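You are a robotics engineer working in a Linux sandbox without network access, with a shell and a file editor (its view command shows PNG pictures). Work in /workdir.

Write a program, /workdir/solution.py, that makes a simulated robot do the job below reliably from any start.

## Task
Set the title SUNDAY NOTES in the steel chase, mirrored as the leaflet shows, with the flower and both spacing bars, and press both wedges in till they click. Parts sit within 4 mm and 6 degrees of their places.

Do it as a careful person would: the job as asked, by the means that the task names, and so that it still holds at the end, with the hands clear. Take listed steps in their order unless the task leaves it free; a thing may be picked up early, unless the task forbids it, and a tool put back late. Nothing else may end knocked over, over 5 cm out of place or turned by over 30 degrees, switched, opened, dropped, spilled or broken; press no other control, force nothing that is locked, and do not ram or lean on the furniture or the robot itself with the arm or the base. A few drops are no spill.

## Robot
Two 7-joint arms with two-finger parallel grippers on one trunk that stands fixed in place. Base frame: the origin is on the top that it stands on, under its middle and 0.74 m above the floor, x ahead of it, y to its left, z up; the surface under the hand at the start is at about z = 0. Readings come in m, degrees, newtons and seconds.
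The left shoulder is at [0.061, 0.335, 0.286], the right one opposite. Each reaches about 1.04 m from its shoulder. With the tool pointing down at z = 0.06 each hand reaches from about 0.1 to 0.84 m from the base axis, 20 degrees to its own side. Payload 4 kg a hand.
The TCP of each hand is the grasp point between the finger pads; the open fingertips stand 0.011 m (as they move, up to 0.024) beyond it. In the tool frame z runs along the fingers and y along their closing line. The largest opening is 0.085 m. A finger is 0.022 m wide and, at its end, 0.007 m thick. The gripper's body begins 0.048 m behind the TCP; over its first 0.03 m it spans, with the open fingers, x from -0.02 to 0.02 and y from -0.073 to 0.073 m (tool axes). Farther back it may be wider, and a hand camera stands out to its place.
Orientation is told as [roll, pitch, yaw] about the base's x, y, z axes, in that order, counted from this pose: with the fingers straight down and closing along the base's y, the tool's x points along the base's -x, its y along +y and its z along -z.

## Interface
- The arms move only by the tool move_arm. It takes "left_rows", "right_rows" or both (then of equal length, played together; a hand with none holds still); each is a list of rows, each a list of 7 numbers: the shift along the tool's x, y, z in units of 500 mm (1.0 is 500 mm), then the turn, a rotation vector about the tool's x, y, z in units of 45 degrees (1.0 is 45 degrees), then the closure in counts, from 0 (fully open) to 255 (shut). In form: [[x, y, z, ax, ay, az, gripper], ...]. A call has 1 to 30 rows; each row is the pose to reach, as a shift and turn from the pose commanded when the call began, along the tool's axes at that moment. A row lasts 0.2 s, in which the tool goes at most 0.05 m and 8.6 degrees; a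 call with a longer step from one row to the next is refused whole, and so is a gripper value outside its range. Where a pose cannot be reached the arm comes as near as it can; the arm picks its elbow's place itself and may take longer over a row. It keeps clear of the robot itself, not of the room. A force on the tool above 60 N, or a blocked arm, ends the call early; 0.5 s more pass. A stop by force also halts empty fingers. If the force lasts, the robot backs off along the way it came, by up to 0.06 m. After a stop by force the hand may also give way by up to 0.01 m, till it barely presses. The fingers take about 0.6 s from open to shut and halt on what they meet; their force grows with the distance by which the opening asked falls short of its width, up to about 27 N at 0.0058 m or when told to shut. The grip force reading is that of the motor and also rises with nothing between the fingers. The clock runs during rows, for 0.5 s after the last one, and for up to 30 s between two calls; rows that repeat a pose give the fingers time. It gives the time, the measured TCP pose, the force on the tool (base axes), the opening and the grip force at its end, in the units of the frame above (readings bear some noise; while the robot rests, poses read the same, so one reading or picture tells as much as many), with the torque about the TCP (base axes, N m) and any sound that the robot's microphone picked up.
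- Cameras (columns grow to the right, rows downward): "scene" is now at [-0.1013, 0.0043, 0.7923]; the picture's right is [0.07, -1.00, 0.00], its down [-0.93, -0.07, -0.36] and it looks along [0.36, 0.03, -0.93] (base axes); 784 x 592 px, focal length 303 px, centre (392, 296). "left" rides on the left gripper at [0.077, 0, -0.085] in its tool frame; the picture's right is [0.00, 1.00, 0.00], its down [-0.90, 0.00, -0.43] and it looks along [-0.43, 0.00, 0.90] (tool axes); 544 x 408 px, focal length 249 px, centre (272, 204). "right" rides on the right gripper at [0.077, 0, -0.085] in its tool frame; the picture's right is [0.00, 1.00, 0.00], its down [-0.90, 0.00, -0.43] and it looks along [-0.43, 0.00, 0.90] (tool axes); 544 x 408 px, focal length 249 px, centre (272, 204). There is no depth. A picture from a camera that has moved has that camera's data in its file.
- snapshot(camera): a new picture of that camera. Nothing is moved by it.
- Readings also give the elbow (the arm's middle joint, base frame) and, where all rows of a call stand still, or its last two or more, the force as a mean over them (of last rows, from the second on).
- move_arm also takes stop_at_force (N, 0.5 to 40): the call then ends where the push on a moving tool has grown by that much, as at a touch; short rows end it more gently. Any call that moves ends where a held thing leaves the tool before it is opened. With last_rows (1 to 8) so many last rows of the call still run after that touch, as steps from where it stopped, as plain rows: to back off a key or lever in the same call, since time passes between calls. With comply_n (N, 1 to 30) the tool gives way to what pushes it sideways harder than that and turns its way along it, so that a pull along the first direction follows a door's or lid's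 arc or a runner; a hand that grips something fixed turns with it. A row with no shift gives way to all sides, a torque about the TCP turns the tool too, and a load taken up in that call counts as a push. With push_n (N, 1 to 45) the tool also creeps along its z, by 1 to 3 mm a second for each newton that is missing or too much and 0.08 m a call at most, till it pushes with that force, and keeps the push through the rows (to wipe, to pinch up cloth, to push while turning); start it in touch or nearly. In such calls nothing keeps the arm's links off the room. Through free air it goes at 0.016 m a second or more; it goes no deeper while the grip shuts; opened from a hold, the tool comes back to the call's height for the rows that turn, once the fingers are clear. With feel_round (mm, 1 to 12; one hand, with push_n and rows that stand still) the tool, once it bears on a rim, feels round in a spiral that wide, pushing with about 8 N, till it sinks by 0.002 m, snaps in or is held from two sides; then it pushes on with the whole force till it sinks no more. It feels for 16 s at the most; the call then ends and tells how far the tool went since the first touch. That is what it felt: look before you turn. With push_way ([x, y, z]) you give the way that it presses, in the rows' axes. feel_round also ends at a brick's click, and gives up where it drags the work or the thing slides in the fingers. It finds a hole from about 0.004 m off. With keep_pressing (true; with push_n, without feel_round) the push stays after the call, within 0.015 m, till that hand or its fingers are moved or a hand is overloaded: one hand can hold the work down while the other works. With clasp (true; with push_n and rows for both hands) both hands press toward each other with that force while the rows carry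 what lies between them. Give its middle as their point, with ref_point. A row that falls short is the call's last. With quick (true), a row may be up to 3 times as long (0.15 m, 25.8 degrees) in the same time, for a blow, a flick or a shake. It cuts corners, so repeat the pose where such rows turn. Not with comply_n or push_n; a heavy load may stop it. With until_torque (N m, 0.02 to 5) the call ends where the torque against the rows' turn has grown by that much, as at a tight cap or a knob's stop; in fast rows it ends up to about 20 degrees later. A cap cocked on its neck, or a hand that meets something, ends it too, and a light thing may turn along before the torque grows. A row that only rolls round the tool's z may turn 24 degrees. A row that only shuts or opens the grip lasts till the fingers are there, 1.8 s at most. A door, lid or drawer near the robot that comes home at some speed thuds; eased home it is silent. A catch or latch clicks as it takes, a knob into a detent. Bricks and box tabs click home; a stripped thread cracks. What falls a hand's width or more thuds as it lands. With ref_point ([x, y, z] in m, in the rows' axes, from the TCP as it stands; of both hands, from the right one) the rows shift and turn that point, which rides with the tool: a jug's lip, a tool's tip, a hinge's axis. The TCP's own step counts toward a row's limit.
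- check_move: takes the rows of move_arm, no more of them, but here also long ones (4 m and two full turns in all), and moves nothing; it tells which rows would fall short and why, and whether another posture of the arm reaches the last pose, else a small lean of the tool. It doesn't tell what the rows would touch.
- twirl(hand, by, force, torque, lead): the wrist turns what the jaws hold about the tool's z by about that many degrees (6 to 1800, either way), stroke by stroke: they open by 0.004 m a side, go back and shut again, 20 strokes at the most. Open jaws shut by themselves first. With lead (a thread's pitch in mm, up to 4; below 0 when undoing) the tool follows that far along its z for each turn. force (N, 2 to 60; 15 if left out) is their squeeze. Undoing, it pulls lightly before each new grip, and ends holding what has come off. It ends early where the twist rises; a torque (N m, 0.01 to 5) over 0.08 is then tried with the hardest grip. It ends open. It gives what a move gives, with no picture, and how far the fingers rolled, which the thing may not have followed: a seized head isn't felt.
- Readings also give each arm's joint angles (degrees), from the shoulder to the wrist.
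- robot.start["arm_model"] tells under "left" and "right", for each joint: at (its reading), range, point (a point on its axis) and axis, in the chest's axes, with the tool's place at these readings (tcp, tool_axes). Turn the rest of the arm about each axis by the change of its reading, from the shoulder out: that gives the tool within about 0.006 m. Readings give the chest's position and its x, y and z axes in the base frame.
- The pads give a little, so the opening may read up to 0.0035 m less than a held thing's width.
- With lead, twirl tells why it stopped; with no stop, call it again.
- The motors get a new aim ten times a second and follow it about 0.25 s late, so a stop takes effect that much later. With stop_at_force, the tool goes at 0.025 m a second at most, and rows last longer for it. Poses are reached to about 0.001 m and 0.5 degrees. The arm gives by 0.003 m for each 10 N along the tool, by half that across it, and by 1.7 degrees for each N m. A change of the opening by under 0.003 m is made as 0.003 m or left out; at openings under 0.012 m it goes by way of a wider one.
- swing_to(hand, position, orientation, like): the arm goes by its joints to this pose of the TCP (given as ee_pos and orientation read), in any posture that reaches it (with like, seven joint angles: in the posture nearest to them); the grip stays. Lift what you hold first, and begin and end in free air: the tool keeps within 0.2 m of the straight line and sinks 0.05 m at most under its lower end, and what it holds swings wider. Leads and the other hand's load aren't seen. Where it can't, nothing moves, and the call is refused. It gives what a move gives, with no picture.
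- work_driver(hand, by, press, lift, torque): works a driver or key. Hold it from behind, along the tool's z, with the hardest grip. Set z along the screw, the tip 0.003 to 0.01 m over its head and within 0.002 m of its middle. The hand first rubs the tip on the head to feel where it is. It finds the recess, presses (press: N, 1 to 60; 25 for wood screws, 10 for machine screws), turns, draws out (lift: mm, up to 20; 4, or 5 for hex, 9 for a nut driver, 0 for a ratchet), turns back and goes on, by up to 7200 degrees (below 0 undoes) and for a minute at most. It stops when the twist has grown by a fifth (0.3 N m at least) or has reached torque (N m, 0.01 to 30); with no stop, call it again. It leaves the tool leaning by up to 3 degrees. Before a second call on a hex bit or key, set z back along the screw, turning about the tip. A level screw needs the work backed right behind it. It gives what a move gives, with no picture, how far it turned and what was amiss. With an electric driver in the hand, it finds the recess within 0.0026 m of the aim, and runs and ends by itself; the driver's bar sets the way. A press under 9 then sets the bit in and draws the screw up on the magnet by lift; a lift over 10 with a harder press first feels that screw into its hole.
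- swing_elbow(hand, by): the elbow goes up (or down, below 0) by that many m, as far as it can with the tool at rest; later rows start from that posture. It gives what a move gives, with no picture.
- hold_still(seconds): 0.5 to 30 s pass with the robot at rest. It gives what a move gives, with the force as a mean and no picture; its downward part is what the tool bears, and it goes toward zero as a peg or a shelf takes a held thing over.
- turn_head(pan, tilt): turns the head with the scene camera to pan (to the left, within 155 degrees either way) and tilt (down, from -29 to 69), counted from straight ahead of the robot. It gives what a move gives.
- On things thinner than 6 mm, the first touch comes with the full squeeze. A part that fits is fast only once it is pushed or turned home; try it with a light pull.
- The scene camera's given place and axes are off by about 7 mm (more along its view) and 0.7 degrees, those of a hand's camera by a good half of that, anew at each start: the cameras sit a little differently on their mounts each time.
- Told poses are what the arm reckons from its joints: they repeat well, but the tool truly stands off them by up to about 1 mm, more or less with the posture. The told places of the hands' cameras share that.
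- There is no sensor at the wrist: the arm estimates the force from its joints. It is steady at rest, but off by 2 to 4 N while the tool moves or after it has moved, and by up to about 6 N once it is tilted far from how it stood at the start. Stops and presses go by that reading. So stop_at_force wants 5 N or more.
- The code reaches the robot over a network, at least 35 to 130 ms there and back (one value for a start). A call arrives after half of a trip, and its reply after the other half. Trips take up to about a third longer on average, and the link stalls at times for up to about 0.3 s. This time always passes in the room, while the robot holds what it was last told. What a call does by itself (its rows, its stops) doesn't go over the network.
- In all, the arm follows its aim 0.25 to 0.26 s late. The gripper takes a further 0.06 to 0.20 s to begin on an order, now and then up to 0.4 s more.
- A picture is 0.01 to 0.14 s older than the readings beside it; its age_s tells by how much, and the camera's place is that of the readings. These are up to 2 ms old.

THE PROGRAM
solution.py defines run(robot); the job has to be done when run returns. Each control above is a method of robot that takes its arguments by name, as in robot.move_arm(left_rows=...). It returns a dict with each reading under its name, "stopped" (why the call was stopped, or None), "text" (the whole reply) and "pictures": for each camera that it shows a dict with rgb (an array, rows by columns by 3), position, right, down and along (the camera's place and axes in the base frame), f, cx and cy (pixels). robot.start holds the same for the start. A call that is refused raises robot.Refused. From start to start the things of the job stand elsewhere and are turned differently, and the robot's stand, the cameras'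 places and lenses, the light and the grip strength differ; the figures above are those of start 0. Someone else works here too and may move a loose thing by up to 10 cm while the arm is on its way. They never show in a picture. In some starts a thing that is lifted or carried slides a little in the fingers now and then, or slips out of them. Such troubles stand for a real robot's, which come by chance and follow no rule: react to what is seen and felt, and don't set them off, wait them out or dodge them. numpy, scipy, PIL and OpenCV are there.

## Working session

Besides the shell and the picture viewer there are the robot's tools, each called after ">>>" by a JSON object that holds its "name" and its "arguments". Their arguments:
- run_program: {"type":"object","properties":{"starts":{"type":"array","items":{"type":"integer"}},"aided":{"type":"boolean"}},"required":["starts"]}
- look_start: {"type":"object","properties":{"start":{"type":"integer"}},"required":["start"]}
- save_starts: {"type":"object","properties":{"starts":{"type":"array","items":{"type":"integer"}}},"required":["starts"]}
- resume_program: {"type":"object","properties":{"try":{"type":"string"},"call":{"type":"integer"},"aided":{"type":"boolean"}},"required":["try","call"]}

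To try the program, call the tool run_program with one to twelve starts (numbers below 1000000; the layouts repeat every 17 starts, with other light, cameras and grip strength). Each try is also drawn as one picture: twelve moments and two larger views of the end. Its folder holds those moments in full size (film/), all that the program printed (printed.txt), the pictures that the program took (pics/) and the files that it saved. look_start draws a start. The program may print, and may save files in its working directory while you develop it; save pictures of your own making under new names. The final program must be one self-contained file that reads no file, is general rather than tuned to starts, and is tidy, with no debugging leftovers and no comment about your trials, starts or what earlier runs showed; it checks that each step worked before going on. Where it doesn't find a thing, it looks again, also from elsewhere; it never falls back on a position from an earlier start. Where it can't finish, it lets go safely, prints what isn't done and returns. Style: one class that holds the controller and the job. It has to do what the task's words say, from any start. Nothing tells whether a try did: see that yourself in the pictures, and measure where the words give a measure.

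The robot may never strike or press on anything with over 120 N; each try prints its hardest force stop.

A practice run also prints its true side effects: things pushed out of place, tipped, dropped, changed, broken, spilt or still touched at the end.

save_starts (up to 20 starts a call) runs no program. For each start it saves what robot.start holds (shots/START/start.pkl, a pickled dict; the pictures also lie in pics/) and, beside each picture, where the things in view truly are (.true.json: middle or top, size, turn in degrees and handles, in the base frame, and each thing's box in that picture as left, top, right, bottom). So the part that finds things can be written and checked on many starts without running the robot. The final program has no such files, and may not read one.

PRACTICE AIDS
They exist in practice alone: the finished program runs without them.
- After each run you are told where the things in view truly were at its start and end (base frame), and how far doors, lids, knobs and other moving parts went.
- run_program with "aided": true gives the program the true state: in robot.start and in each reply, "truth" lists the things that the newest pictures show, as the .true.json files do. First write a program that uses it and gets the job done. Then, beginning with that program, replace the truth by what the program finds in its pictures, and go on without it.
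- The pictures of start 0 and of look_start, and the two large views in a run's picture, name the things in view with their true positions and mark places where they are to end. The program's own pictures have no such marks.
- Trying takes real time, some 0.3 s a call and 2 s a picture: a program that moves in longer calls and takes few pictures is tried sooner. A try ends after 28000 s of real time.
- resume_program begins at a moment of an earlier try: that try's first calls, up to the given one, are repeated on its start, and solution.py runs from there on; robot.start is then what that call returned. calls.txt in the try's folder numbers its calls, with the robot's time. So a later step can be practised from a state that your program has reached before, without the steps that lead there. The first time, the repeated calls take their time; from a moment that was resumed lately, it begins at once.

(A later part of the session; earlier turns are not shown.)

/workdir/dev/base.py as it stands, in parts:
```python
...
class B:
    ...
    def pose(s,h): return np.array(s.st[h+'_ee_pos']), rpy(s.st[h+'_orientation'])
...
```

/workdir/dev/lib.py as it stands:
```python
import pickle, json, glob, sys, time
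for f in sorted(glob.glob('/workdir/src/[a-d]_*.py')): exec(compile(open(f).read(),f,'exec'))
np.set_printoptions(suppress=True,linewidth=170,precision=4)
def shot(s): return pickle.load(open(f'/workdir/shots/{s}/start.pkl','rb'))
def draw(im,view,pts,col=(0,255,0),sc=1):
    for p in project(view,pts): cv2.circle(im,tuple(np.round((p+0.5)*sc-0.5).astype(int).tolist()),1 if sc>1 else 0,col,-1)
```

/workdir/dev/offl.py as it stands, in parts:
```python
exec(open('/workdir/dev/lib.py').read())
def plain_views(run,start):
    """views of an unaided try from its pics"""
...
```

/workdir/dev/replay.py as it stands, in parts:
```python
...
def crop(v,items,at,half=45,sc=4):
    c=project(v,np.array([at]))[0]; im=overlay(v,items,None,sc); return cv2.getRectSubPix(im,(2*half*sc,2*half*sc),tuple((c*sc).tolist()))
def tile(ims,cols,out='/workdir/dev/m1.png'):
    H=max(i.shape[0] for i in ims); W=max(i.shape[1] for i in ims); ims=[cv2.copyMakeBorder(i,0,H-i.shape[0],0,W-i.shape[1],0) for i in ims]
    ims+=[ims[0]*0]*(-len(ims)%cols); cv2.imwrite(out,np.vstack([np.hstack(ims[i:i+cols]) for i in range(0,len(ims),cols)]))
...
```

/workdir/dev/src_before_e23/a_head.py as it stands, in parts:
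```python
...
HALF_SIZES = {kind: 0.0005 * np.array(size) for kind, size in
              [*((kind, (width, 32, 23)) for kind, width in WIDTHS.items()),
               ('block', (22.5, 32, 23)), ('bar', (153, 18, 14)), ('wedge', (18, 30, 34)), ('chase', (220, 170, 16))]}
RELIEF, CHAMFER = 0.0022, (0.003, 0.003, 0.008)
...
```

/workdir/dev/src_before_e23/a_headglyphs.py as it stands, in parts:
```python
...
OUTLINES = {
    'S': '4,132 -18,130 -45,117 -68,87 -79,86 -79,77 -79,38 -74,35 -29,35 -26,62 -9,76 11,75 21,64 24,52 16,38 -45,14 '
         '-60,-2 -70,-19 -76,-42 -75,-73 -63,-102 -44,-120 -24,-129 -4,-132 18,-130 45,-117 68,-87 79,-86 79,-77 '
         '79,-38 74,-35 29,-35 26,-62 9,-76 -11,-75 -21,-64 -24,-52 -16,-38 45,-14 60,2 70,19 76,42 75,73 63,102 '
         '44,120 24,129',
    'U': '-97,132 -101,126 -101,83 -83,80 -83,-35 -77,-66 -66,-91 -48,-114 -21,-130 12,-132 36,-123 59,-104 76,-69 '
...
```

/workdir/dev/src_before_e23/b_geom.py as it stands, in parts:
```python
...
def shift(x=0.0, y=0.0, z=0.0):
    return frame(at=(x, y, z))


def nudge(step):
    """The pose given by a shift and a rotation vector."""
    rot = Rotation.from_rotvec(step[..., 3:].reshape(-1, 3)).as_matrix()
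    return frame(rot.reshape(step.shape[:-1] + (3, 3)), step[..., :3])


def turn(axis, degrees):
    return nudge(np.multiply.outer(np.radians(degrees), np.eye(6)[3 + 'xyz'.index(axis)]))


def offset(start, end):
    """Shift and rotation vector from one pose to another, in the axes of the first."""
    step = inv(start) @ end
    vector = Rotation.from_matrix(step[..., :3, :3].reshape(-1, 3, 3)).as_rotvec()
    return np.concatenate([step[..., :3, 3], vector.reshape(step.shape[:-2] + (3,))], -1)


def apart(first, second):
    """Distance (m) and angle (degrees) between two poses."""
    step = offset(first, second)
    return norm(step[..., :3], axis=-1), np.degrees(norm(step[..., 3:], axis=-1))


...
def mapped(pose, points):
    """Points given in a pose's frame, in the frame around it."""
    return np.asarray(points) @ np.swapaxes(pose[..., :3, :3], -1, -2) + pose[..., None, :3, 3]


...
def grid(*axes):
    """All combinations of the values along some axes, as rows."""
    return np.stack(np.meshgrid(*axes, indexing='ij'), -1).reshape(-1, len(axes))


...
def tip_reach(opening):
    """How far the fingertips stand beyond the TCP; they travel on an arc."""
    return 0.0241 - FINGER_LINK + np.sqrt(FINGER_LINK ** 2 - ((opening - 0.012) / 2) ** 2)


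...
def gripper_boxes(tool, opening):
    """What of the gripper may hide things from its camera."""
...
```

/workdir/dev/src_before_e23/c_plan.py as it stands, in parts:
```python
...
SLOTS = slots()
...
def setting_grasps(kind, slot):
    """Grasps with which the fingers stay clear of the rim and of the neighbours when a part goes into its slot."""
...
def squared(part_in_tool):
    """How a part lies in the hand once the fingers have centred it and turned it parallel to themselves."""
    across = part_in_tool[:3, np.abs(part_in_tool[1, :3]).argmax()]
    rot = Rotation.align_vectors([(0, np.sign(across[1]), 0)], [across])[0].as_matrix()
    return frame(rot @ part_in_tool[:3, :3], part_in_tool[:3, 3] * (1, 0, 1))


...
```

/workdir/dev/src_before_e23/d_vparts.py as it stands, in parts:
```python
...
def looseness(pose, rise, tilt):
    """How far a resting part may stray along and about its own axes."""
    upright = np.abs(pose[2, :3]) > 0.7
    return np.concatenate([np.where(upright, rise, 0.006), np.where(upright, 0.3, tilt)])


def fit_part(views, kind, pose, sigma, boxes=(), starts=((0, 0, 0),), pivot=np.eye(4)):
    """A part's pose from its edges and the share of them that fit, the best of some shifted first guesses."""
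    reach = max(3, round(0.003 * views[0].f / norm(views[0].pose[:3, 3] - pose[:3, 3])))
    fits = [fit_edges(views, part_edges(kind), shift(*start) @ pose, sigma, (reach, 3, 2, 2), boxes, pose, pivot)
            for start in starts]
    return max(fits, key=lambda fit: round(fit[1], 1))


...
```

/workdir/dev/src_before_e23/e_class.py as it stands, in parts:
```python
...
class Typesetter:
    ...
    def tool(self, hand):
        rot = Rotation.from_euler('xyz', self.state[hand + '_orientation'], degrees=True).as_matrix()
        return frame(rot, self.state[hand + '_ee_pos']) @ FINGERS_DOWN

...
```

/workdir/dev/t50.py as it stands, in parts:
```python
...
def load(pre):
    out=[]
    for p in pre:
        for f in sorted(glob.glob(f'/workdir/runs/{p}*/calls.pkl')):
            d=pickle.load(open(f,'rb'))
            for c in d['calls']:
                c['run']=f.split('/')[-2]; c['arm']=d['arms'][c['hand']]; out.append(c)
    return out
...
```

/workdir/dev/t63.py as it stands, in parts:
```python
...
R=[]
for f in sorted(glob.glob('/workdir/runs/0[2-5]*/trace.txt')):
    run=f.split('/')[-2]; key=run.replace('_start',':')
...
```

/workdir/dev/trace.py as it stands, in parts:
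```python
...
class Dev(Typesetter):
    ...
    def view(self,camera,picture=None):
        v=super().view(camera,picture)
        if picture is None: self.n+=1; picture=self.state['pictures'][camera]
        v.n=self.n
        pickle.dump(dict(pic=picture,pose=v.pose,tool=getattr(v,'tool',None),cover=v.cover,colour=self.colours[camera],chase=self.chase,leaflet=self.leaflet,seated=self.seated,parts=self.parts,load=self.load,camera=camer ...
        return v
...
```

```bash
cd /workdir && cat > dev/t66.py <<'E'
exec(open('/workdir/dev/offl.py').read())
exec(open('/workdir/dev/replay.py').read().split("if __name__")[0].split('\n',1)[1])
np.set_printoptions(precision=1)
chase,V=plain_views('050_start2048',2048)
true=shift(0.255,0.05,0)@turn('z',-90); ims=[]
for nl,ns,idx in ((410,418,11),(445,None,11),(488,497,10),(523,531,10),(557,None,10),(600,609,9),(621,629,10),(641,650,11)):
    kind,slot=SLOTS[idx]; v=V[nl]; v.cover=gripper_boxes(v.tool,0.032); v.e={'pic':{'rgb':v.rgb}}
    g=min(setting_grasps(kind,slot),key=lambda g:apart(true@slot@g.pose,v.tool)[1])
    lp=squared(inv(g.pose)); pose=v.tool@lp; grip=shift(*(inv(lp)@shift(z=0.018))[:3,3])
    sigma=np.array([0.003,0.0007,0.001,0.01,0.1,0.01]); starts=grid((0,-0.003,0.003),[0],(0,-0.004))@pose[:3,:3].T
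    p,s=fit_part([v],kind,pose,sigma,(),starts,grip); o=offset(pose,p)
    print(nl,kind,'hover, planned load at',offset(true@slot,pose)[:3]*1e3,'measured shift',o[:3]*1e3,np.degrees(o[3:]),'%.2f'%s)
    ims.append(crop(v,[(kind,p)],p[:3,3],50,4))
    if ns:
        t=shift(z=-0.025)@V[ns].tool@shift(z=0.02); o=offset(true@slot,t@lp); o2=offset(true@slot,t@inv(v.tool)@p)
        print('    release: planned load at',o[:3]*1e3,'measured load at',o2[:3]*1e3,np.degrees(o2[3:]))
        for i in range(7,idx+1):
            k,sl=SLOTS[i]; seat=true@sl; q,s=fit_part([V[ns]],k,seat,looseness(seat,0.002,0.03),[],grid((0,-.003,-.006),(0,-0.004),[0])@seat[:3,:3].T); o=offset(seat,q); print('       ',k,o[:3]*1e3,'%.1f'%np.degrees(o[5]),'%.2f'%s)
tile(ims,4)
E
python dev/t66.py
```

```text
410 S hover, planned load at [-6.3 -2.9 34.4] measured shift [-1.9 -0.1 -1. ] [ 0.   1.2 -0.1] 0.89
    release: planned load at [1.6 0.8 2.4] measured load at [-0.2  0.7  1.4] [0.1 0.1 0.2]
        N [ 0.4 -0.3  0.6] 0.4 0.90
        O [-0.9 -0.2 -0.3] 0.7 0.92
        T [-0.  -0.9  0.4] 2.3 0.70
        E [-1.1 -2.8 -1.2] 2.6 0.48
        S [-0.7 -0.3 -0.7] 5.7 0.44
445 S hover, planned load at [-5.7 -3.8 32.7] measured shift [-1.7 -0.1 -0.9] [0.2 1.7 0. ] 0.86
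488 E hover, planned load at [-5.8 -6.3 33.8] measured shift [-1.2  0.2 -0.5] [-0.1  1.3 -0.2] 0.74
    release: planned load at [ 1.  -0.9  1.3] measured load at [-0.2 -0.7  0.8] [-0.   0.1  0. ]
        N [-0.4 -0.6  0.3] 1.4 0.90
        O [-2.8 -3.4 -0.7] 1.2 0.78
        T [-4.  -6.9  0.4] 1.5 0.68
        E [-7.1 -1.8 -1.1] 2.0 0.74
523 E hover, planned load at [-4.8 -4.1 32.4] measured shift [-2.2  0.1 -1.4] [ 0.1  1.5 -0.1] 0.79
    release: planned load at [1.5 0.3 2.4] measured load at [-0.6  0.4  0.9] [ 0.  -0.3  0.1]
        N [ 0.1 -1.1  0.3] 0.9 0.91
        O [-0.6 -6.2 -0.4] 2.4 0.75
        T [ 0.9 -4.4  0.6] -5.6 0.39
        E [-5.  -1.5  1.7] -1.0 0.46
557 E hover, planned load at [-5.7 -3.6 32.8] measured shift [-2.   0.2 -0.5] [0.1 1.2 0. ] 0.82
600 T hover, planned load at [-4.7 -5.4 34. ] measured shift [-1.   0.2 -1. ] [ 0.1 -0.  -0.1] 0.89
    release: planned load at [-0.1 -0.3  2.5] measured load at [-1.1 -0.2  1.5] [ 0.  -0.2  0.1]
        N [-0.6 -1.  -0.4] 1.0 0.81
        O [ 0.1 -6.1 -0.2] 0.6 0.78
        T [ 0.2 -0.2  0.2] 0.3 0.80
621 E hover, planned load at [-5.  -4.8 34. ] measured shift [-1.4  0.1 -1.4] [ 0.1  1.1 -0.1] 0.81
    release: planned load at [1.1 0.1 2.4] measured load at [-0.2  0.2  1. ] [ 0.1 -0.1 -0. ]
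        N [ 0.1 -0.9 -0.1] 0.4 0.90
        O [-0.3 -6.1 -0.3] 1.8 0.79
        T [-0.5 -0.8  0.9] 3.9 0.75
        E [-2.5 -0.9 -0.9] 3.8 0.77
641 S hover, planned load at [-6.1 -4.1 33. ] measured shift [-0.5 -0.1 -0.2] [ 0.1  1.1 -0.1] 0.87
    release: planned load at [-0.2  0.3  0.7] measured load at [-0.7  0.2  0.5] [ 0.1 -0.3  0.2]
        N [-0.1 -0.9  1.2] 0.1 0.82
        O [ 0.7 -6.   0.5] 0.1 0.88
        T [ 0.3 -1.3  0.1] 0.4 0.72
        E [ 0.9 -1.3  0.6] -0.2 0.75
        S [ 0.4 -0.3 -0. ] -0.3 0.82
```

View /workdir/dev/m1.png

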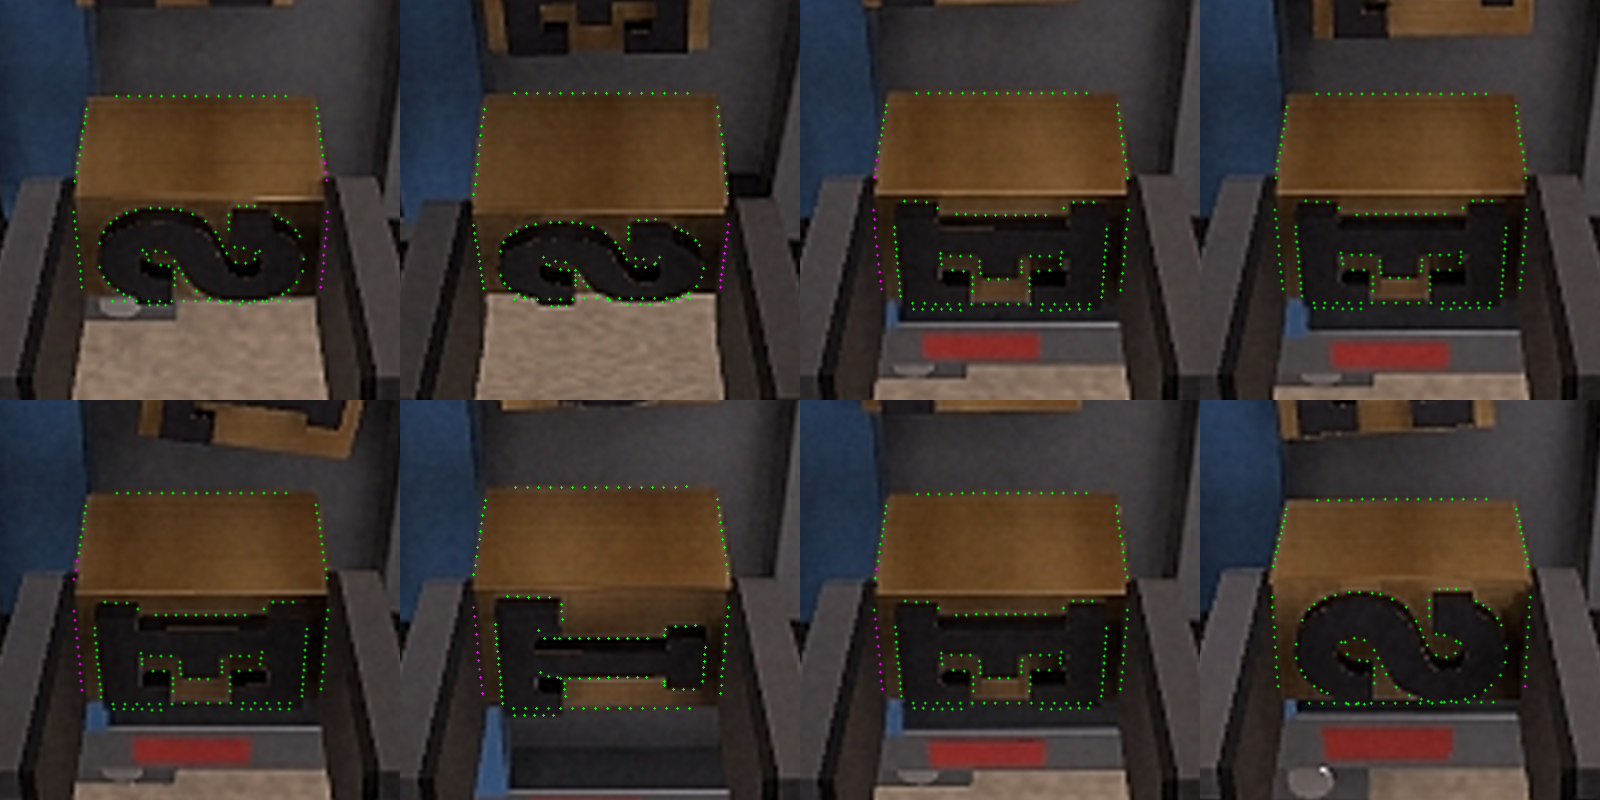

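```bash
cd /workdir && cat > dev/t67.py <<'E'
exec(open('/workdir/dev/lib.py').read())
import re
R=[]
def overhang(kind,lp,w=0.032):
    pts=mapped(inv(lp),np.array([(x,0,tip_reach(w)-z) for x in (-.011,.011) for z in np.arange(0,0.02,0.0005)]))
    pts=pts[pts[:,2]<HALF_SIZES[kind][2]-RELIEF]
    return pts[:,0].max()-HALF_SIZES[kind][0]
for f in sorted(glob.glob('/workdir/runs/0[2-5]*/trace.txt')):
    run=f.split('/')[-2]
    if int(run[:3])<26: continue
    L=open(f).read().splitlines()
    for i,l in enumerate(L):
        m=re.search(r'v(\d+) load moved \[(.*?)\] \[(.*?)\]',l)
        if not m: continue
        e=pickle.load(open(f.replace('trace.txt','v%03d.pkl'%int(m[1])),'rb')); load=e['load'][e['camera']]
        if load.kind not in OUTLINES or e['seated'] in (0,7): continue
        d=np.array(m[2].split(),float); a=np.array(m[3].split(),float); lp=load.pose@nudge(np.r_[d*1e-3,np.radians(a)])
        lean=np.degrees(np.arcsin(inv(load.pose)[0,2]))
        nxt=' '.join(L[i+1:i+6]); ok='sits %s True'%load.kind in nxt
        R.append((1e3*overhang(load.kind,lp),1e3*overhang(load.kind,load.pose),lean,d[0],ok,load.kind,run,e['seated']))
A=np.array([r[:5] for r in R],float); print(len(A),'shift x',np.percentile(A[:,3],[0,1,5,50,95,99,100]))
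for le in (-20,-10,0,10,20):
    s=A[np.abs(A[:,2]-le)<4]; print(le,len(s),'planned',np.percentile(s[:,1],[0,50,100]),'actual',np.percentile(s[:,0],[50,90,99,100]),'bad',(s[:,4]==0).sum())
for lo,hi in ((-9,-1),(-1,0),(0,.5),(.5,1),(1,1.5),(1.5,9)):
    s=A[(A[:,0]>lo)&(A[:,0]<=hi)]; print(lo,hi,len(s),(s[:,4]==0).sum())
print([(round(r[0],1),round(r[2]),r[5],r[6]) for r in R if not r[4]])
E
python dev/t67.py
```

```text
906 shift x [-2.5   -1.695 -1.2    0.1    1.2    1.795  2.6  ]
-20 68 planned [-5.2587 -1.8399 -0.2988] actual [-1.9268 -0.708   0.0339  0.1702] bad 0
-10 76 planned [-3.4558 -1.0462  0.3516] actual [-0.9321  0.4194  1.4819  2.1454] bad 2
0 679 planned [-4.1556 -1.0879  1.148 ] actual [-1.0874 -0.106   0.6403  1.7787] bad 8
10 45 planned [-1.8832 -1.141  -0.2643] actual [-1.2422 -0.4112  1.2966  1.4925] bad 0
20 38 planned [-23.0664 -22.2016  -0.3405] actual [-22.3695  -2.4796  -1.3121  -1.2169] bad 0
-9 -1 486 5
-1 0 321 1
0 0.5 48 0
0.5 1 12 0
1 1.5 4 2
1.5 9 3 2
[(np.float64(1.1), 0, 'O', '026_start39'), (np.float64(1.8), 0, 'O', '030_start58'), (np.float64(-2.4), 0, 'Y', '034_start61'), (np.float64(-2.0), 0, 'Y', '034_start61'), (np.float64(-1.9), 0, 'E', '034_start63'), (np.float64(1.3), -10, 'E', '034_start66'), (np.float64(2.1), -10, 'E', '041_start76'), (np.float64(-2.7), 0, 'U', '047_start141'), (np.float64(-0.6), 0, 'A', '047_start141'), (np.float64(-2.9), 0, 'Y', '047_start141')]
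```

```bash
cd /workdir && ls src dev | head -150 && wc -l src/* && cat src/c_plan.py
```

```text
dev:
base.py
build.py
calls.py
chasefit.pkl
collect.py
cr.py
drops.py
e10.py
e11.py
e12.py
e13.py
e14.py
e15.py
e16.py
e17.py
e18.py
e19.py
e20.py
e22.py
e7.py
e8.py
e9.py
ed.py
fallback.py
final_candidate1.py
fitchase.py
fitgrip.py
glyphimg.pkl
glyphs.py
glyphs2.py
grip.pkl
kin0.py
kin1.py
lib.py
logs.py
m1.png
m2.png
m3.png
mock.py
mock2.py
mock3.py
mockall.sh
mont.py
offl.py
pl.py
probe1.py
rel.py
replay.py
resume.py
scenes0.png
scenes1.png
scenes2.png
setviews.pkl
src_before_e21
src_before_e23
st.py
story.sh
sum.sh
t1.py
t10.py
t11.py
t12.py
t13.py
t14.py
t15.py
t16.py
t17.py
t18.py
t19.py
t2.py
t20.py
t21.py
t22.py
t23.py
t24.py
t25.py
t26.py
t27.py
t28.py
t29.py
t3.py
t30.py
t31.py
t32.py
t33.py
t4.py
t40.py
t41.py
t42.py
t43.py
t44.py
t45.py
t46.py
t47.py
t48.py
t49.py
t5.py
t50.py
t51.py
t52.py
t53.py
t54.py
t6.py
t60.py
t61.py
t62.py
t63.py
t64.py
t65.py
t66.py
t67.py
t7.py
t8.py
t9.py
top.py
trace.py
v2.py
v3.py
view.py
wedgeviews.pkl

src:
a_head.py
a_headglyphs.py
b_geom.py
c_plan.py
d_vision.py
d_vparts.py
e_class.py
f_see.py
g_hands.py
h_job.py
z_run.py
    68 src/a_head.py
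    31 src/a_headglyphs.py
   214 src/b_geom.py
   156 src/c_plan.py
   209 src/d_vision.py
   350 src/d_vparts.py
   317 src/e_class.py
   188 src/f_see.py
   240 src/g_hands.py
   293 src/h_job.py
     4 src/z_run.py
  2070 total


# ---------------------------------------------------------------- places and grasps

def slots():
    """Kind and pose (chase frame) of every part, in the leaflet's order."""
    places, wedges = [], []
    for letters, y in zip(ROWS, (POCKET[1] - 0.016, POCKET[1] - 0.066)):
        x = POCKET[0]
        for kind in letters:
            places.append((kind, shift(x - HALF_SIZES[kind][0], y, FLOOR + HALF_SIZES[kind][2])))
            x -= 2 * HALF_SIZES[kind][0]
        places.append(('bar', shift(0, y - 0.025, FLOOR + HALF_SIZES['bar'][2])))
        wedges.append(('wedge', shift((x - POCKET[0]) / 2, y, FLOOR + HALF_SIZES['wedge'][2])))
    return places + wedges


SLOTS = slots()
HOVER = shift(z=-0.045)
STANDOFFS = [shift(x, y, -0.085) for x, y in ((-0.015, 0.04), (-0.015, -0.04), (0.02, 0.04), (0.02, -0.04), (0, 0))]
QUARTER_TURNS = frame(np.round(Rotation.create_group('O').as_matrix()))


def corners_of(kind, pose):
    """The corners of seven cross-sections of a part."""
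    return mapped(pose, grid(np.linspace(-1, 1, 7), (-1, 1), (-1, 1)) * HALF_SIZES[kind])


def grounded(kind, pose, table=0.0):
    """The pose, lifted if it would put a corner of the part into the table."""
    return shift(z=max(0, table - corners_of(kind, pose)[:, 2].min())) @ pose


def distance_to(part, new):
    """How far the middle of a new part lies outside a known one."""
    return gap(new.pose[None, :3, 3], 0, [(part.pose, HALF_SIZES[part.kind], 0)])


def loose(kind, pose):
    """A part that is thought to lie at a pose, but has not been seen well there."""
    return Record(kind=kind, pose=pose, sure=False, quality=0, looks=0, fails=0)


def boxes_of(parts):
    return [(part.pose, HALF_SIZES[part.kind], 0) for part in parts]


def twins(kind, pose):
    """The poses in which a part looks the same."""
    return [pose, pose @ turn('z', 180)] if kind in REVERSIBLE else [pose]


def face_up(part):
    return part.pose[2, 2] > 0.7


def upright_frames(pose):
    """The four frames in a part that are square to it and whose z axis points up."""
    return QUARTER_TURNS[np.argsort(-(pose @ QUARTER_TURNS)[:, 2, 2])[:4]]


def grasps_on(kind, box, leans, low, limit=0.011, cost=0.0):
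    """Grasps that close along the y axis of a frame in a part, with the fingers leaning to point along its x axis.

    The fingers' lowest corner is `low` above the part's bottom, and their tips no farther than `limit` along x.
    """
    half = np.abs(box[:3, :3].T) @ HALF_SIZES[kind]
    for lean in leans:
        dip = FINGER_WIDTH / 2 * np.sin(np.radians(lean))
        tips = box @ shift(min(dip, limit), 0, low - half[2] + abs(dip)) @ turn('y', -lean)
        for spin in (0, 180):
            pose = tips @ turn('z', spin) @ FINGERS_DOWN @ shift(z=-tip_reach(2 * half[1]))
            yield Record(pose=pose, width=2 * half[1], box=box, cost=cost + abs(lean) / 40)


def setting_grasps(kind, slot):
    """Grasps with which the fingers stay clear of the rim and of the neighbours when a part goes into its slot."""
    grasps = []
    for lean in (0, 10, -10, 20, -20):
        if kind == 'bar':
            grasps += grasps_on(kind, np.eye(4), [lean], BAR_GRIP, 0.00022 * min(lean, 5) - 0.0735, abs(lean) / 40)
        else:
            low = 0.019 if kind == 'wedge' else 0.013 if slot[1, 3] > 0 else 0.0148
            grasps += grasps_on(kind, np.eye(4), [lean], low, HALF_SIZES[kind][0] - FINGER_WIDTH / 2 - 0.001)
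    return grasps


def moving_grasps(kind, pose):
    """Grasps for taking a part from where it lies to somewhere better, askew ones included."""
    grasps = []
    for box in upright_frames(pose):
        half = np.abs(box[:3, :3].T) @ HALF_SIZES[kind]
        if half[1] < 0.03:
            deep, shallow = max(LOWEST_TIPS, 2 * half[2] - 0.016), 2 * half[2] - 0.007
            grasps += grasps_on(kind, box, (0, 15, 30, 45, 60), deep)
            grasps += grasps_on(kind, box, (0, 15), shallow, cost=0.6)
            grasps += grasps_on(kind, box, (0, 20, -20), shallow, -0.07 if kind == 'bar' else -0.004, 1.5)
            for skew in (12, -12, 24, -24):
                for grasp in grasps_on(kind, box, (45, 60), deep, cost=1 + abs(skew) / 12):
                    grasp.pose = box @ turn('z', skew) @ inv(box) @ grasp.pose
                    grasps.append(grasp)
    return grasps


def rolling_grasps(kind, pose):
    """Grasps with which a part can be rolled by a quarter turn, towards standing face up."""
    grasps = []
    for box in upright_frames(pose):
        half = np.abs(box[:3, :3].T) @ HALF_SIZES[kind]
        if half[1] < 0.03 and (box[2, 0] < -0.5 or (box[2, 2] < -0.5 and abs(box[1, 1]) > 0.5)):
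            for lean in (35, 55):
                limit = half[0] - LOWEST_TIPS - FINGER_WIDTH / 2 * np.cos(np.radians(lean))
                grasps += grasps_on(kind, box, [lean], LOWEST_TIPS, limit)
    return grasps


def tipping_grasps(pose):
    """Grasps on a bar that lies on its side, each with the tool's pose that leans it over one of its lower edges."""
    for box in upright_frames(pose):
        for grasp in grasps_on('bar', box, [0], 0.0125) if abs(box[0, 0]) > 0.5 else ():
            edge = box @ shift(0, *HALF_SIZES['bar'][:0:-1] * (1, -1))
            grasp.tipped = edge @ turn('x', -TIPPING) @ inv(edge) @ grasp.pose
            yield grasp


def dragging_grasps(kind, pose):
    """Places for the shut fingers on top of a part."""
    for box, y in product(upright_frames(pose), (0, 0.005, -0.005)):
        top = box @ shift(0, y, np.abs(box[:3, 2]) @ HALF_SIZES[kind])
        yield Record(pose=top @ FINGERS_DOWN @ shift(z=-tip_reach(0.012)), top=top, width=0.0, cost=100 * abs(y))


def squared(part_in_tool):
    """How a part lies in the hand once the fingers have centred it and turned it parallel to themselves."""
    across = part_in_tool[:3, np.abs(part_in_tool[1, :3]).argmax()]
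    rot = Rotation.align_vectors([(0, np.sign(across[1]), 0)], [across])[0].as_matrix()
    return frame(rot @ part_in_tool[:3, :3], part_in_tool[:3, 3] * (1, 0, 1))


def slanted(x, y, left, right):
    """A bar's pose in its slot's frame, from its shift and the heights of its ends in millimetres."""
    slope = np.degrees(np.arcsin((left - right) / (2000 * HALF_SIZES['bar'][0])))
    return shift(*0.001 * np.array([x, y, (left + right) / 2])) @ turn('y', slope)


def way_in(kind):
    """A part's way into its slot (slot frame).

    A block goes down at some distance, against the far side, and then up to its neighbour without pressing on it,
    since a row with an open side buckles.
    """
    if kind == 'bar':
        return np.array([slanted(-4, -8, 36, 36), slanted(0.8, 0, 6.5, 0)])
    if kind == 'wedge':
        return frame(at=0.001 * np.array([(-0.2, 0, 30), (-0.2, 0, 24), (-0.2, 0, 1)]))
    return frame(at=0.001 * np.array([(-5, -4, 33), (-5, -4, 20), (-5, -4, 1), (-5, 1.2, 1), (-0.5, 0.3, 0.8)]))
```

```bash
cd /workdir && cat src/h_job.py
```

```text
    # ------------------------------------------------------------ setting

    def seated_parts(self):
        return [Record(kind=kind, pose=self.chase @ slot) for kind, slot in SLOTS[:self.seated]]

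    def measure_load(self, hand, view):
        """Finds how the part lies in the fingers now."""
        load = self.load[hand]
        pose, grip = view.tool @ load.pose, shift(*(inv(load.pose) @ shift(z=0.018))[:3, 3])
        if load.kind == 'bar':
            sigma, starts = np.array([0.0005, 0.0007, 0.0003, 0.005, 0.02, 0.005]), [(0, 0, 0)]
            view = Record(**{**vars(view), 'cover': gripper_boxes(view.tool, load.width + 0.012)})
        else:
            sigma = np.array([0.003, 0.0007, 0.001, 0.01, 0.1, 0.01])
            starts = grid((0, -0.003, 0.003), [0], (0, -0.004)) @ pose[:3, :3].T
        pose, share = fit_part([view], load.kind, pose, sigma, (), starts, grip)
        if share < 0.45:
            raise RuntimeError(f'the {load.kind} has shifted in the hand')
        load.pose = inv(view.tool) @ pose

    def guide(self, hand, poses, slack=0.003):
        """Moves the load gently through some poses; it may meet something only that near to one of them."""
        for tool in poses @ inv(self.load[hand].pose):
            stopped = self.move(hand, [tool], step=0.003, stop_at_force=15)
            self.check_grip(hand)
            if stopped and apart(tool, self.tool(hand))[0] > slack:
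                raise RuntimeError(stopped)

    def feel(self, hand, seat, goal):
        """Moves the load towards a pose in a slot's frame till it meets something, and returns its pose there."""
        load = self.load[hand]
        stopped = self.move(hand, [seat @ goal @ inv(load.pose)], step=0.001, stop_at_force=8)
        pose = inv(seat) @ self.tool(hand) @ load.pose
        self.check_grip(hand)
        if not (stopped or apart(pose, goal)[0] > 0.0015) or apart(pose, goal)[0] > 0.008:
            raise RuntimeError(f'the {load.kind} does not touch where it should')
        return pose

    def lay_bar(self, hand, seat):
        """Lines a bar up against the letters, lowers its free end, feels for the rim with it and lowers the other."""
        self.guide(hand, seat @ np.array([slanted(-4, -8, 26, 26), slanted(-4, -8, 16, 16), slanted(-4, -2, 16, 16)]))
        touch = self.feel(hand, seat, slanted(-4, 3.5, 16, 16) @ turn('z', 0.5))
        if touch[2, 3] > 0.018:
            raise RuntimeError('the bar rests on something')
        seat = seat @ shift(y=touch[1, 3] - 0.0006) @ turn('z', yaw_of(touch))
        self.guide(hand, seat @ np.array([slanted(-4, 0, 16, 16), slanted(-4, 0, 16, 0), slanted(-2, 0, 15, 0)]))
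        touch = self.feel(hand, seat, slanted(6, 0, 15, 0))
        self.guide(hand, seat @ shift(x=touch[0, 3] - 0.0005) @ way_in('bar')[-1:])

    def set_part(self, hand):
        """Carries the load into the next slot, and checks that it sits there."""
        kind, slot = SLOTS[self.seated]
        load, way = self.load[hand], way_in(kind)
        tools = self.chase @ slot @ way @ inv(load.pose)
        if not self.travel(hand, tools[0], tools[-1:]):
            raise RuntimeError(f'no way to the slot of the {kind}')
        self.check_grip(hand)
        view = self.view(hand)
        self.measure_load(hand, view)
        self.chase = self.fit_chase(view, self.chases[hand], 0.0002, [(view.tool @ load.pose, HALF_SIZES[kind], 0.001)])
        seat = self.chase @ slot
        if kind == 'bar':
            self.lay_bar(hand, seat)
        else:
            self.guide(hand, seat @ way[1:], 0.009 if kind == 'wedge' else 0.003)
        part = self.let_go(hand, 0.005)
        if kind == 'wedge':
            return self.drive_in(hand, part)
        self.move(hand, [shift(z=0.025) @ self.aim[hand]])
        if not self.sits(self.view(hand), self.seated):
            raise RuntimeError(f'the {kind} does not sit in its place')
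        return self.count_in(part)

    def drive_in(self, hand, wedge):
        """Presses the wedge that stands in the next slot, harder each time, till it has clicked."""
        for force in (20, 28, 36):
            self.press(hand, self.chase @ SLOTS[self.seated][1] @ shift(z=HALF_SIZES['wedge'][2]), force)
            if self.clicked:
                self.move(hand, [shift(z=0.025) @ self.aim[hand]])
                return self.count_in(wedge)
        raise RuntimeError('the wedge does not click')

    def count_in(self, part):
        """Notes that a part sits in the next slot. The work is to be inspected before and after each bar."""
        self.forget(part)
        self.in_doubt |= any(kind == 'bar' for kind, _ in SLOTS[self.seated:self.seated + 2])
        self.seated, self.detours, self.clicked = self.seated + 1, 0, False

    def press(self, hand, spot, force, way=(0, 0, 0)):
        """Presses down on a spot with the lowest edge of the shut fingers, along a way if given, and lifts them."""
        rot = self.aim[hand][:3, :3]
        tool = frame(rot, spot[:3, 3]) @ shift(0.009 * np.clip(rot[2, 0] / 0.08, -1, 1), 0, -tip_reach(0.012))
        self.go(hand, [shift(z=0.015) @ tool])
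        self.set_opening(hand, 0)
        self.move(hand, [shift(z=-0.002) @ tool], step=0.002, stop_at_force=8)
        start, end = self.aim[hand], shift(*way) @ self.aim[hand]
        poses = [*[start] * 3, *between(start, end, 3 + int(norm(way) / 0.005))]
        self.call('move_arm', **self.rows(hand, poses), push_n=force, push_way=(-rot[2]).tolist())
        self.call('move_arm', **self.rows(hand, between(start, shift(z=0.035) @ start, 7)))
        self.aim[hand] = self.tool(hand)

    def sits(self, view, index):
        """Whether a view shows a part in its slot. A block may stand a little out of its row: the bar lines it up."""
        kind, seat = SLOTS[index][0], self.chase @ SLOTS[index][1]
        others = [part for place, part in enumerate(self.seated_parts()) if place != index]
        boxes = [*boxes_of(others), *self.rim_boxes()]
        if kind not in OUTLINES:
            inset = HALF_SIZES[kind] - (0.003, 0.003, 0)
            top = mapped(seat, inset * grid(*[np.linspace(-1, 1, 20)] * 2, [1]))
            coloured = sample(tone(view, colour_of(kind)), project(view, top[visible(view, top, boxes)])) > 0.5
            return coloured.sum() > 0.9 * len(coloured)
        starts = grid((0, -0.0025), (0, -0.004), [0]) @ seat[:3, :3].T
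        pose, share = fit_part([view], kind, seat, looseness(seat, 0.002, 0.03), boxes, starts)
        out = np.clip(offset(seat, pose)[1], -0.0025, 0)
        return share > 0.45 and near(seat @ shift(y=out), pose, 0.0035, 5) and sign_match(view, kind, pose) > 0.5

    def inspect(self):
        """Looks over the chase. While no wedge is in, setting begins anew at a part that is not in its place."""
        self.in_doubt, self.astray = False, [index for index in range(self.seated) if SLOTS[index][0] != 'wedge']
        for distances in ((0.18, 0.22), (0.15,), (0.25,)):
            view = self.astray and self.look_at('bar', self.chase @ shift(z=RIM), distances, list(self.chases))
            if view:
                self.chase = self.fit_chase(view, self.chase, 0.002)
                self.astray = [index for index in self.astray if not self.sits(view, index)]
                for kind, slot in SLOTS[self.seated:self.seated + 1]:
                    if kind == 'wedge' and self.sits(view, self.seated):
                        self.parts.append(Record(**{**vars(loose(kind, self.chase @ slot)), 'sure': True}))
        first = next((index for index in self.astray if self.redone.count(index) < 2), None)
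        if first is not None and SLOTS[self.seated - 1][0] != 'wedge':
            self.parts += [loose(part.kind, part.pose) for part in reversed(self.seated_parts()[first:])]
            self.seated, self.astray, self.redone = first, [], [*self.redone, first]

    # ------------------------------------------------------------ the job

    def choose(self, kind):
        """A loose part of a kind, or a block that lies so that its sign does not show."""
        for _ in chain([None], self.searches()):
            while True:
                sure = [part for part in self.parts if part.sure and part.kind == kind]
                vague = [part for part in self.parts if not part.sure and part.looks < 3
                         and colour_of(part.kind) == colour_of(kind)]
                sure.sort(key=lambda part: (part.fails, not face_up(part), apart(self.chase, part.pose)[0]))
                if sure and not (sure[0].fails and vague):
                    return sure[0]
                if not vague:
                    break
                here = next((self.aim[hand] for hand in self.busy), self.chase)
                self.examine(min(vague, key=lambda part: (part.looks, part.kind != kind, apart(here, part.pose)[0])))
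            for part in self.parts:
                if part.sure and part.kind == 'block' and kind in OUTLINES:
                    return part
        self.mishaps += MOST_MISHAPS // 2
        raise RuntimeError(f'the {kind} is nowhere to be seen')

    def searches(self):
        """Ever wider searches for parts, one look at a time."""
        yield self.survey()
        yield from self.comb()

    def options(self, part, due):
        """Lists of holds for a part, the best first, each with whether the part is to stay low on its way.

        A part that is due is set, and one that is not face up is rolled; else it goes to a handier spot first.
        """
        verdicts = {}

        def handy(pose):
            key = tuple(np.round(pose[:3], 3).ravel() + 0.0)
            if key not in verdicts:
                verdicts[key] = self.handy(part, pose)
            return verdicts[key]

        def onward():
            if face_up(part):
                return self.setting_holds(part, part.pose) if due else []
            return self.turning_holds(part, part.pose, handy)

        yield onward(), True
        if self.detours < 2 or not due:
            yield self.shifting_holds(part, part.pose, False, handy), True
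        yield onward(), False
        yield self.shifting_holds(part, part.pose, False, handy), False
        if not face_up(part):
            yield self.turning_holds(part, part.pose), False
        yield self.shifting_holds(part, part.pose, False), False
        if part.fails < 6:
            yield self.dragging_holds(part), False

    def advance(self):
        """Does the next thing that has to be done: clears the chase, or brings the next part nearer to its slot."""
        kind, slot = SLOTS[self.seated]
        strays = [part for part in self.parts if self.in_the_way(part) and (part.sure or part.looks < 3)]
        if self.in_doubt and not strays:
            return self.inspect()
        part = min(strays, key=lambda stray: (stray.fails, stray.kind == kind)) if strays else self.choose(kind)
        if not part.sure or (self.suspect(part) and part.looks < 2):
            return self.examine(part)
        placed = part.kind == kind and any(near(self.chase @ slot, twin, 0.003, 4) for twin in twins(kind, part.pose))
        if placed and kind != 'wedge':
            return self.count_in(part)
        for holds, low in self.options(part, part.kind == kind and len(strays) < 2):
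            hold = self.approach(part, holds, low)
            if hold:
                break
        else:
            vars(part).update(vars(loose(part.kind, part.pose)), fails=part.fails + 1)
            self.failed.clear()
            raise RuntimeError(f'no hand can take the {part.kind}')
        if placed and hold.purpose == 'set':
            return self.drive_in(hold.hand, part)
        if hold.purpose == 'drag':
            return self.drag(part, hold)
        if not self.take(part, hold):
            return None
        if hold.purpose == 'set':
            return self.set_part(hold.hand)
        if hold.purpose == 'tip':
            return self.tip_over(hold.hand, part.pose @ hold.grasp.tipped)
        self.detours += not strays and hold.purpose == 'move'
        self.in_doubt |= bool(strays and self.seated)
        return self.put_aside(hold.hand, hold.rest, hold.spots)

    def recover(self):
        """After a mishap: gets the hand clear and empty, and notes where a lost part may lie."""
        for hand in self.busy:
            load = self.load[hand]
            self.in_doubt |= bool(norm((self.aim[hand] - self.chase)[:2, 3]) < 0.15)
            if load and not self.holding(hand):
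                pose = resting(load.kind, np.eye(4), (self.aim[hand] @ load.pose)[:3, 3])
                self.parts.append(loose(load.kind, pose))
                self.load[hand] = None
                self.set_opening(hand, max(load.width, self.state[hand + '_grip_width']) + 0.008)
            self.move(hand, [raised(self.aim[hand], self.shape(hand))], step=0.015)
            if self.load[hand]:
                self.put_aside(hand, upright_frames(self.aim[hand] @ load.pose)[0])

    def get_bearings(self):
        """Finds the chase and the leaflet, calibrates the cameras and looks over the table."""
        pictures = self.robot.start['pictures']
        if not self.scan(pictures['scene']):
            pictures = dict.fromkeys(HANDS)
            for hand in HANDS:
                self.move(hand, [shift(-0.05, 0, 0.15) @ self.aim[hand]], stop_at_force=15)
                self.resting[hand] = self.joints(hand)
            if not self.scan():
                raise RuntimeError('the chase is nowhere to be seen')
        for hand in HANDS:
            self.view(hand, pictures[hand])
        for hand in HANDS:
            self.park(hand)
        self.scan()
        hands = sorted(HANDS, key=lambda hand: -self.toil(hand, self.chase @ shift(z=0.1) @ FINGERS_DOWN))
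        views = [view for view in map(self.sight_chase, hands) if view]
        if not views:
            raise RuntimeError('neither hand finds the chase')
        correction = self.chase @ inv(self.scene_chase)
        self.leaflet, self.overview.pose = correction @ self.leaflet, correction @ self.overview.pose
        for view in (self.overview, *views):
            self.notice(view)

    def attempt(self, step, *arguments):
        """Runs a step and tells if it went well."""
        try:
            step(*arguments)
            return True
        except (RuntimeError, ValueError, IndexError, cv2.error, self.robot.Refused) as trouble:
            print('Trouble:', trouble)
            self.mishaps += 1
            return False

    def wind_up(self, hand):
        """Leaves an arm empty and clear of the work."""
        if self.load[hand]:
            self.move(hand, [shift(z=-self.aim[hand][2, 3]) @ self.aim[hand]], step=0.005, stop_at_force=8)
            self.let_go(hand, 0.016)
        if self.chase is not None and not self.attempt(self.park, hand):
            self.move(hand, [raised(self.aim[hand], self.shape(hand), 0.12)], stop_at_force=15)

    def work(self):
        """Does the job, parks both arms and prints what has come of it."""
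        if self.attempt(self.get_bearings):
            for _ in range(MOST_STEPS):
                if self.seated < len(SLOTS) and self.mishaps < MOST_MISHAPS and not self.attempt(self.advance):
                    while not self.attempt(self.recover) and self.mishaps < MOST_MISHAPS:
                        continue
            if not any(self.load.values()):
                self.attempt(self.inspect)
        for hand in sorted(HANDS, key=lambda hand: not self.load[hand]):
            self.attempt(self.wind_up, hand)
        undone = [NAMES.get(kind, kind) for index, (kind, _) in enumerate(SLOTS)
                  if index >= self.seated or index in self.astray]
        print('Not set: ' + ', '.join(undone) if undone else 'The title is set, and both wedges have clicked.')
```

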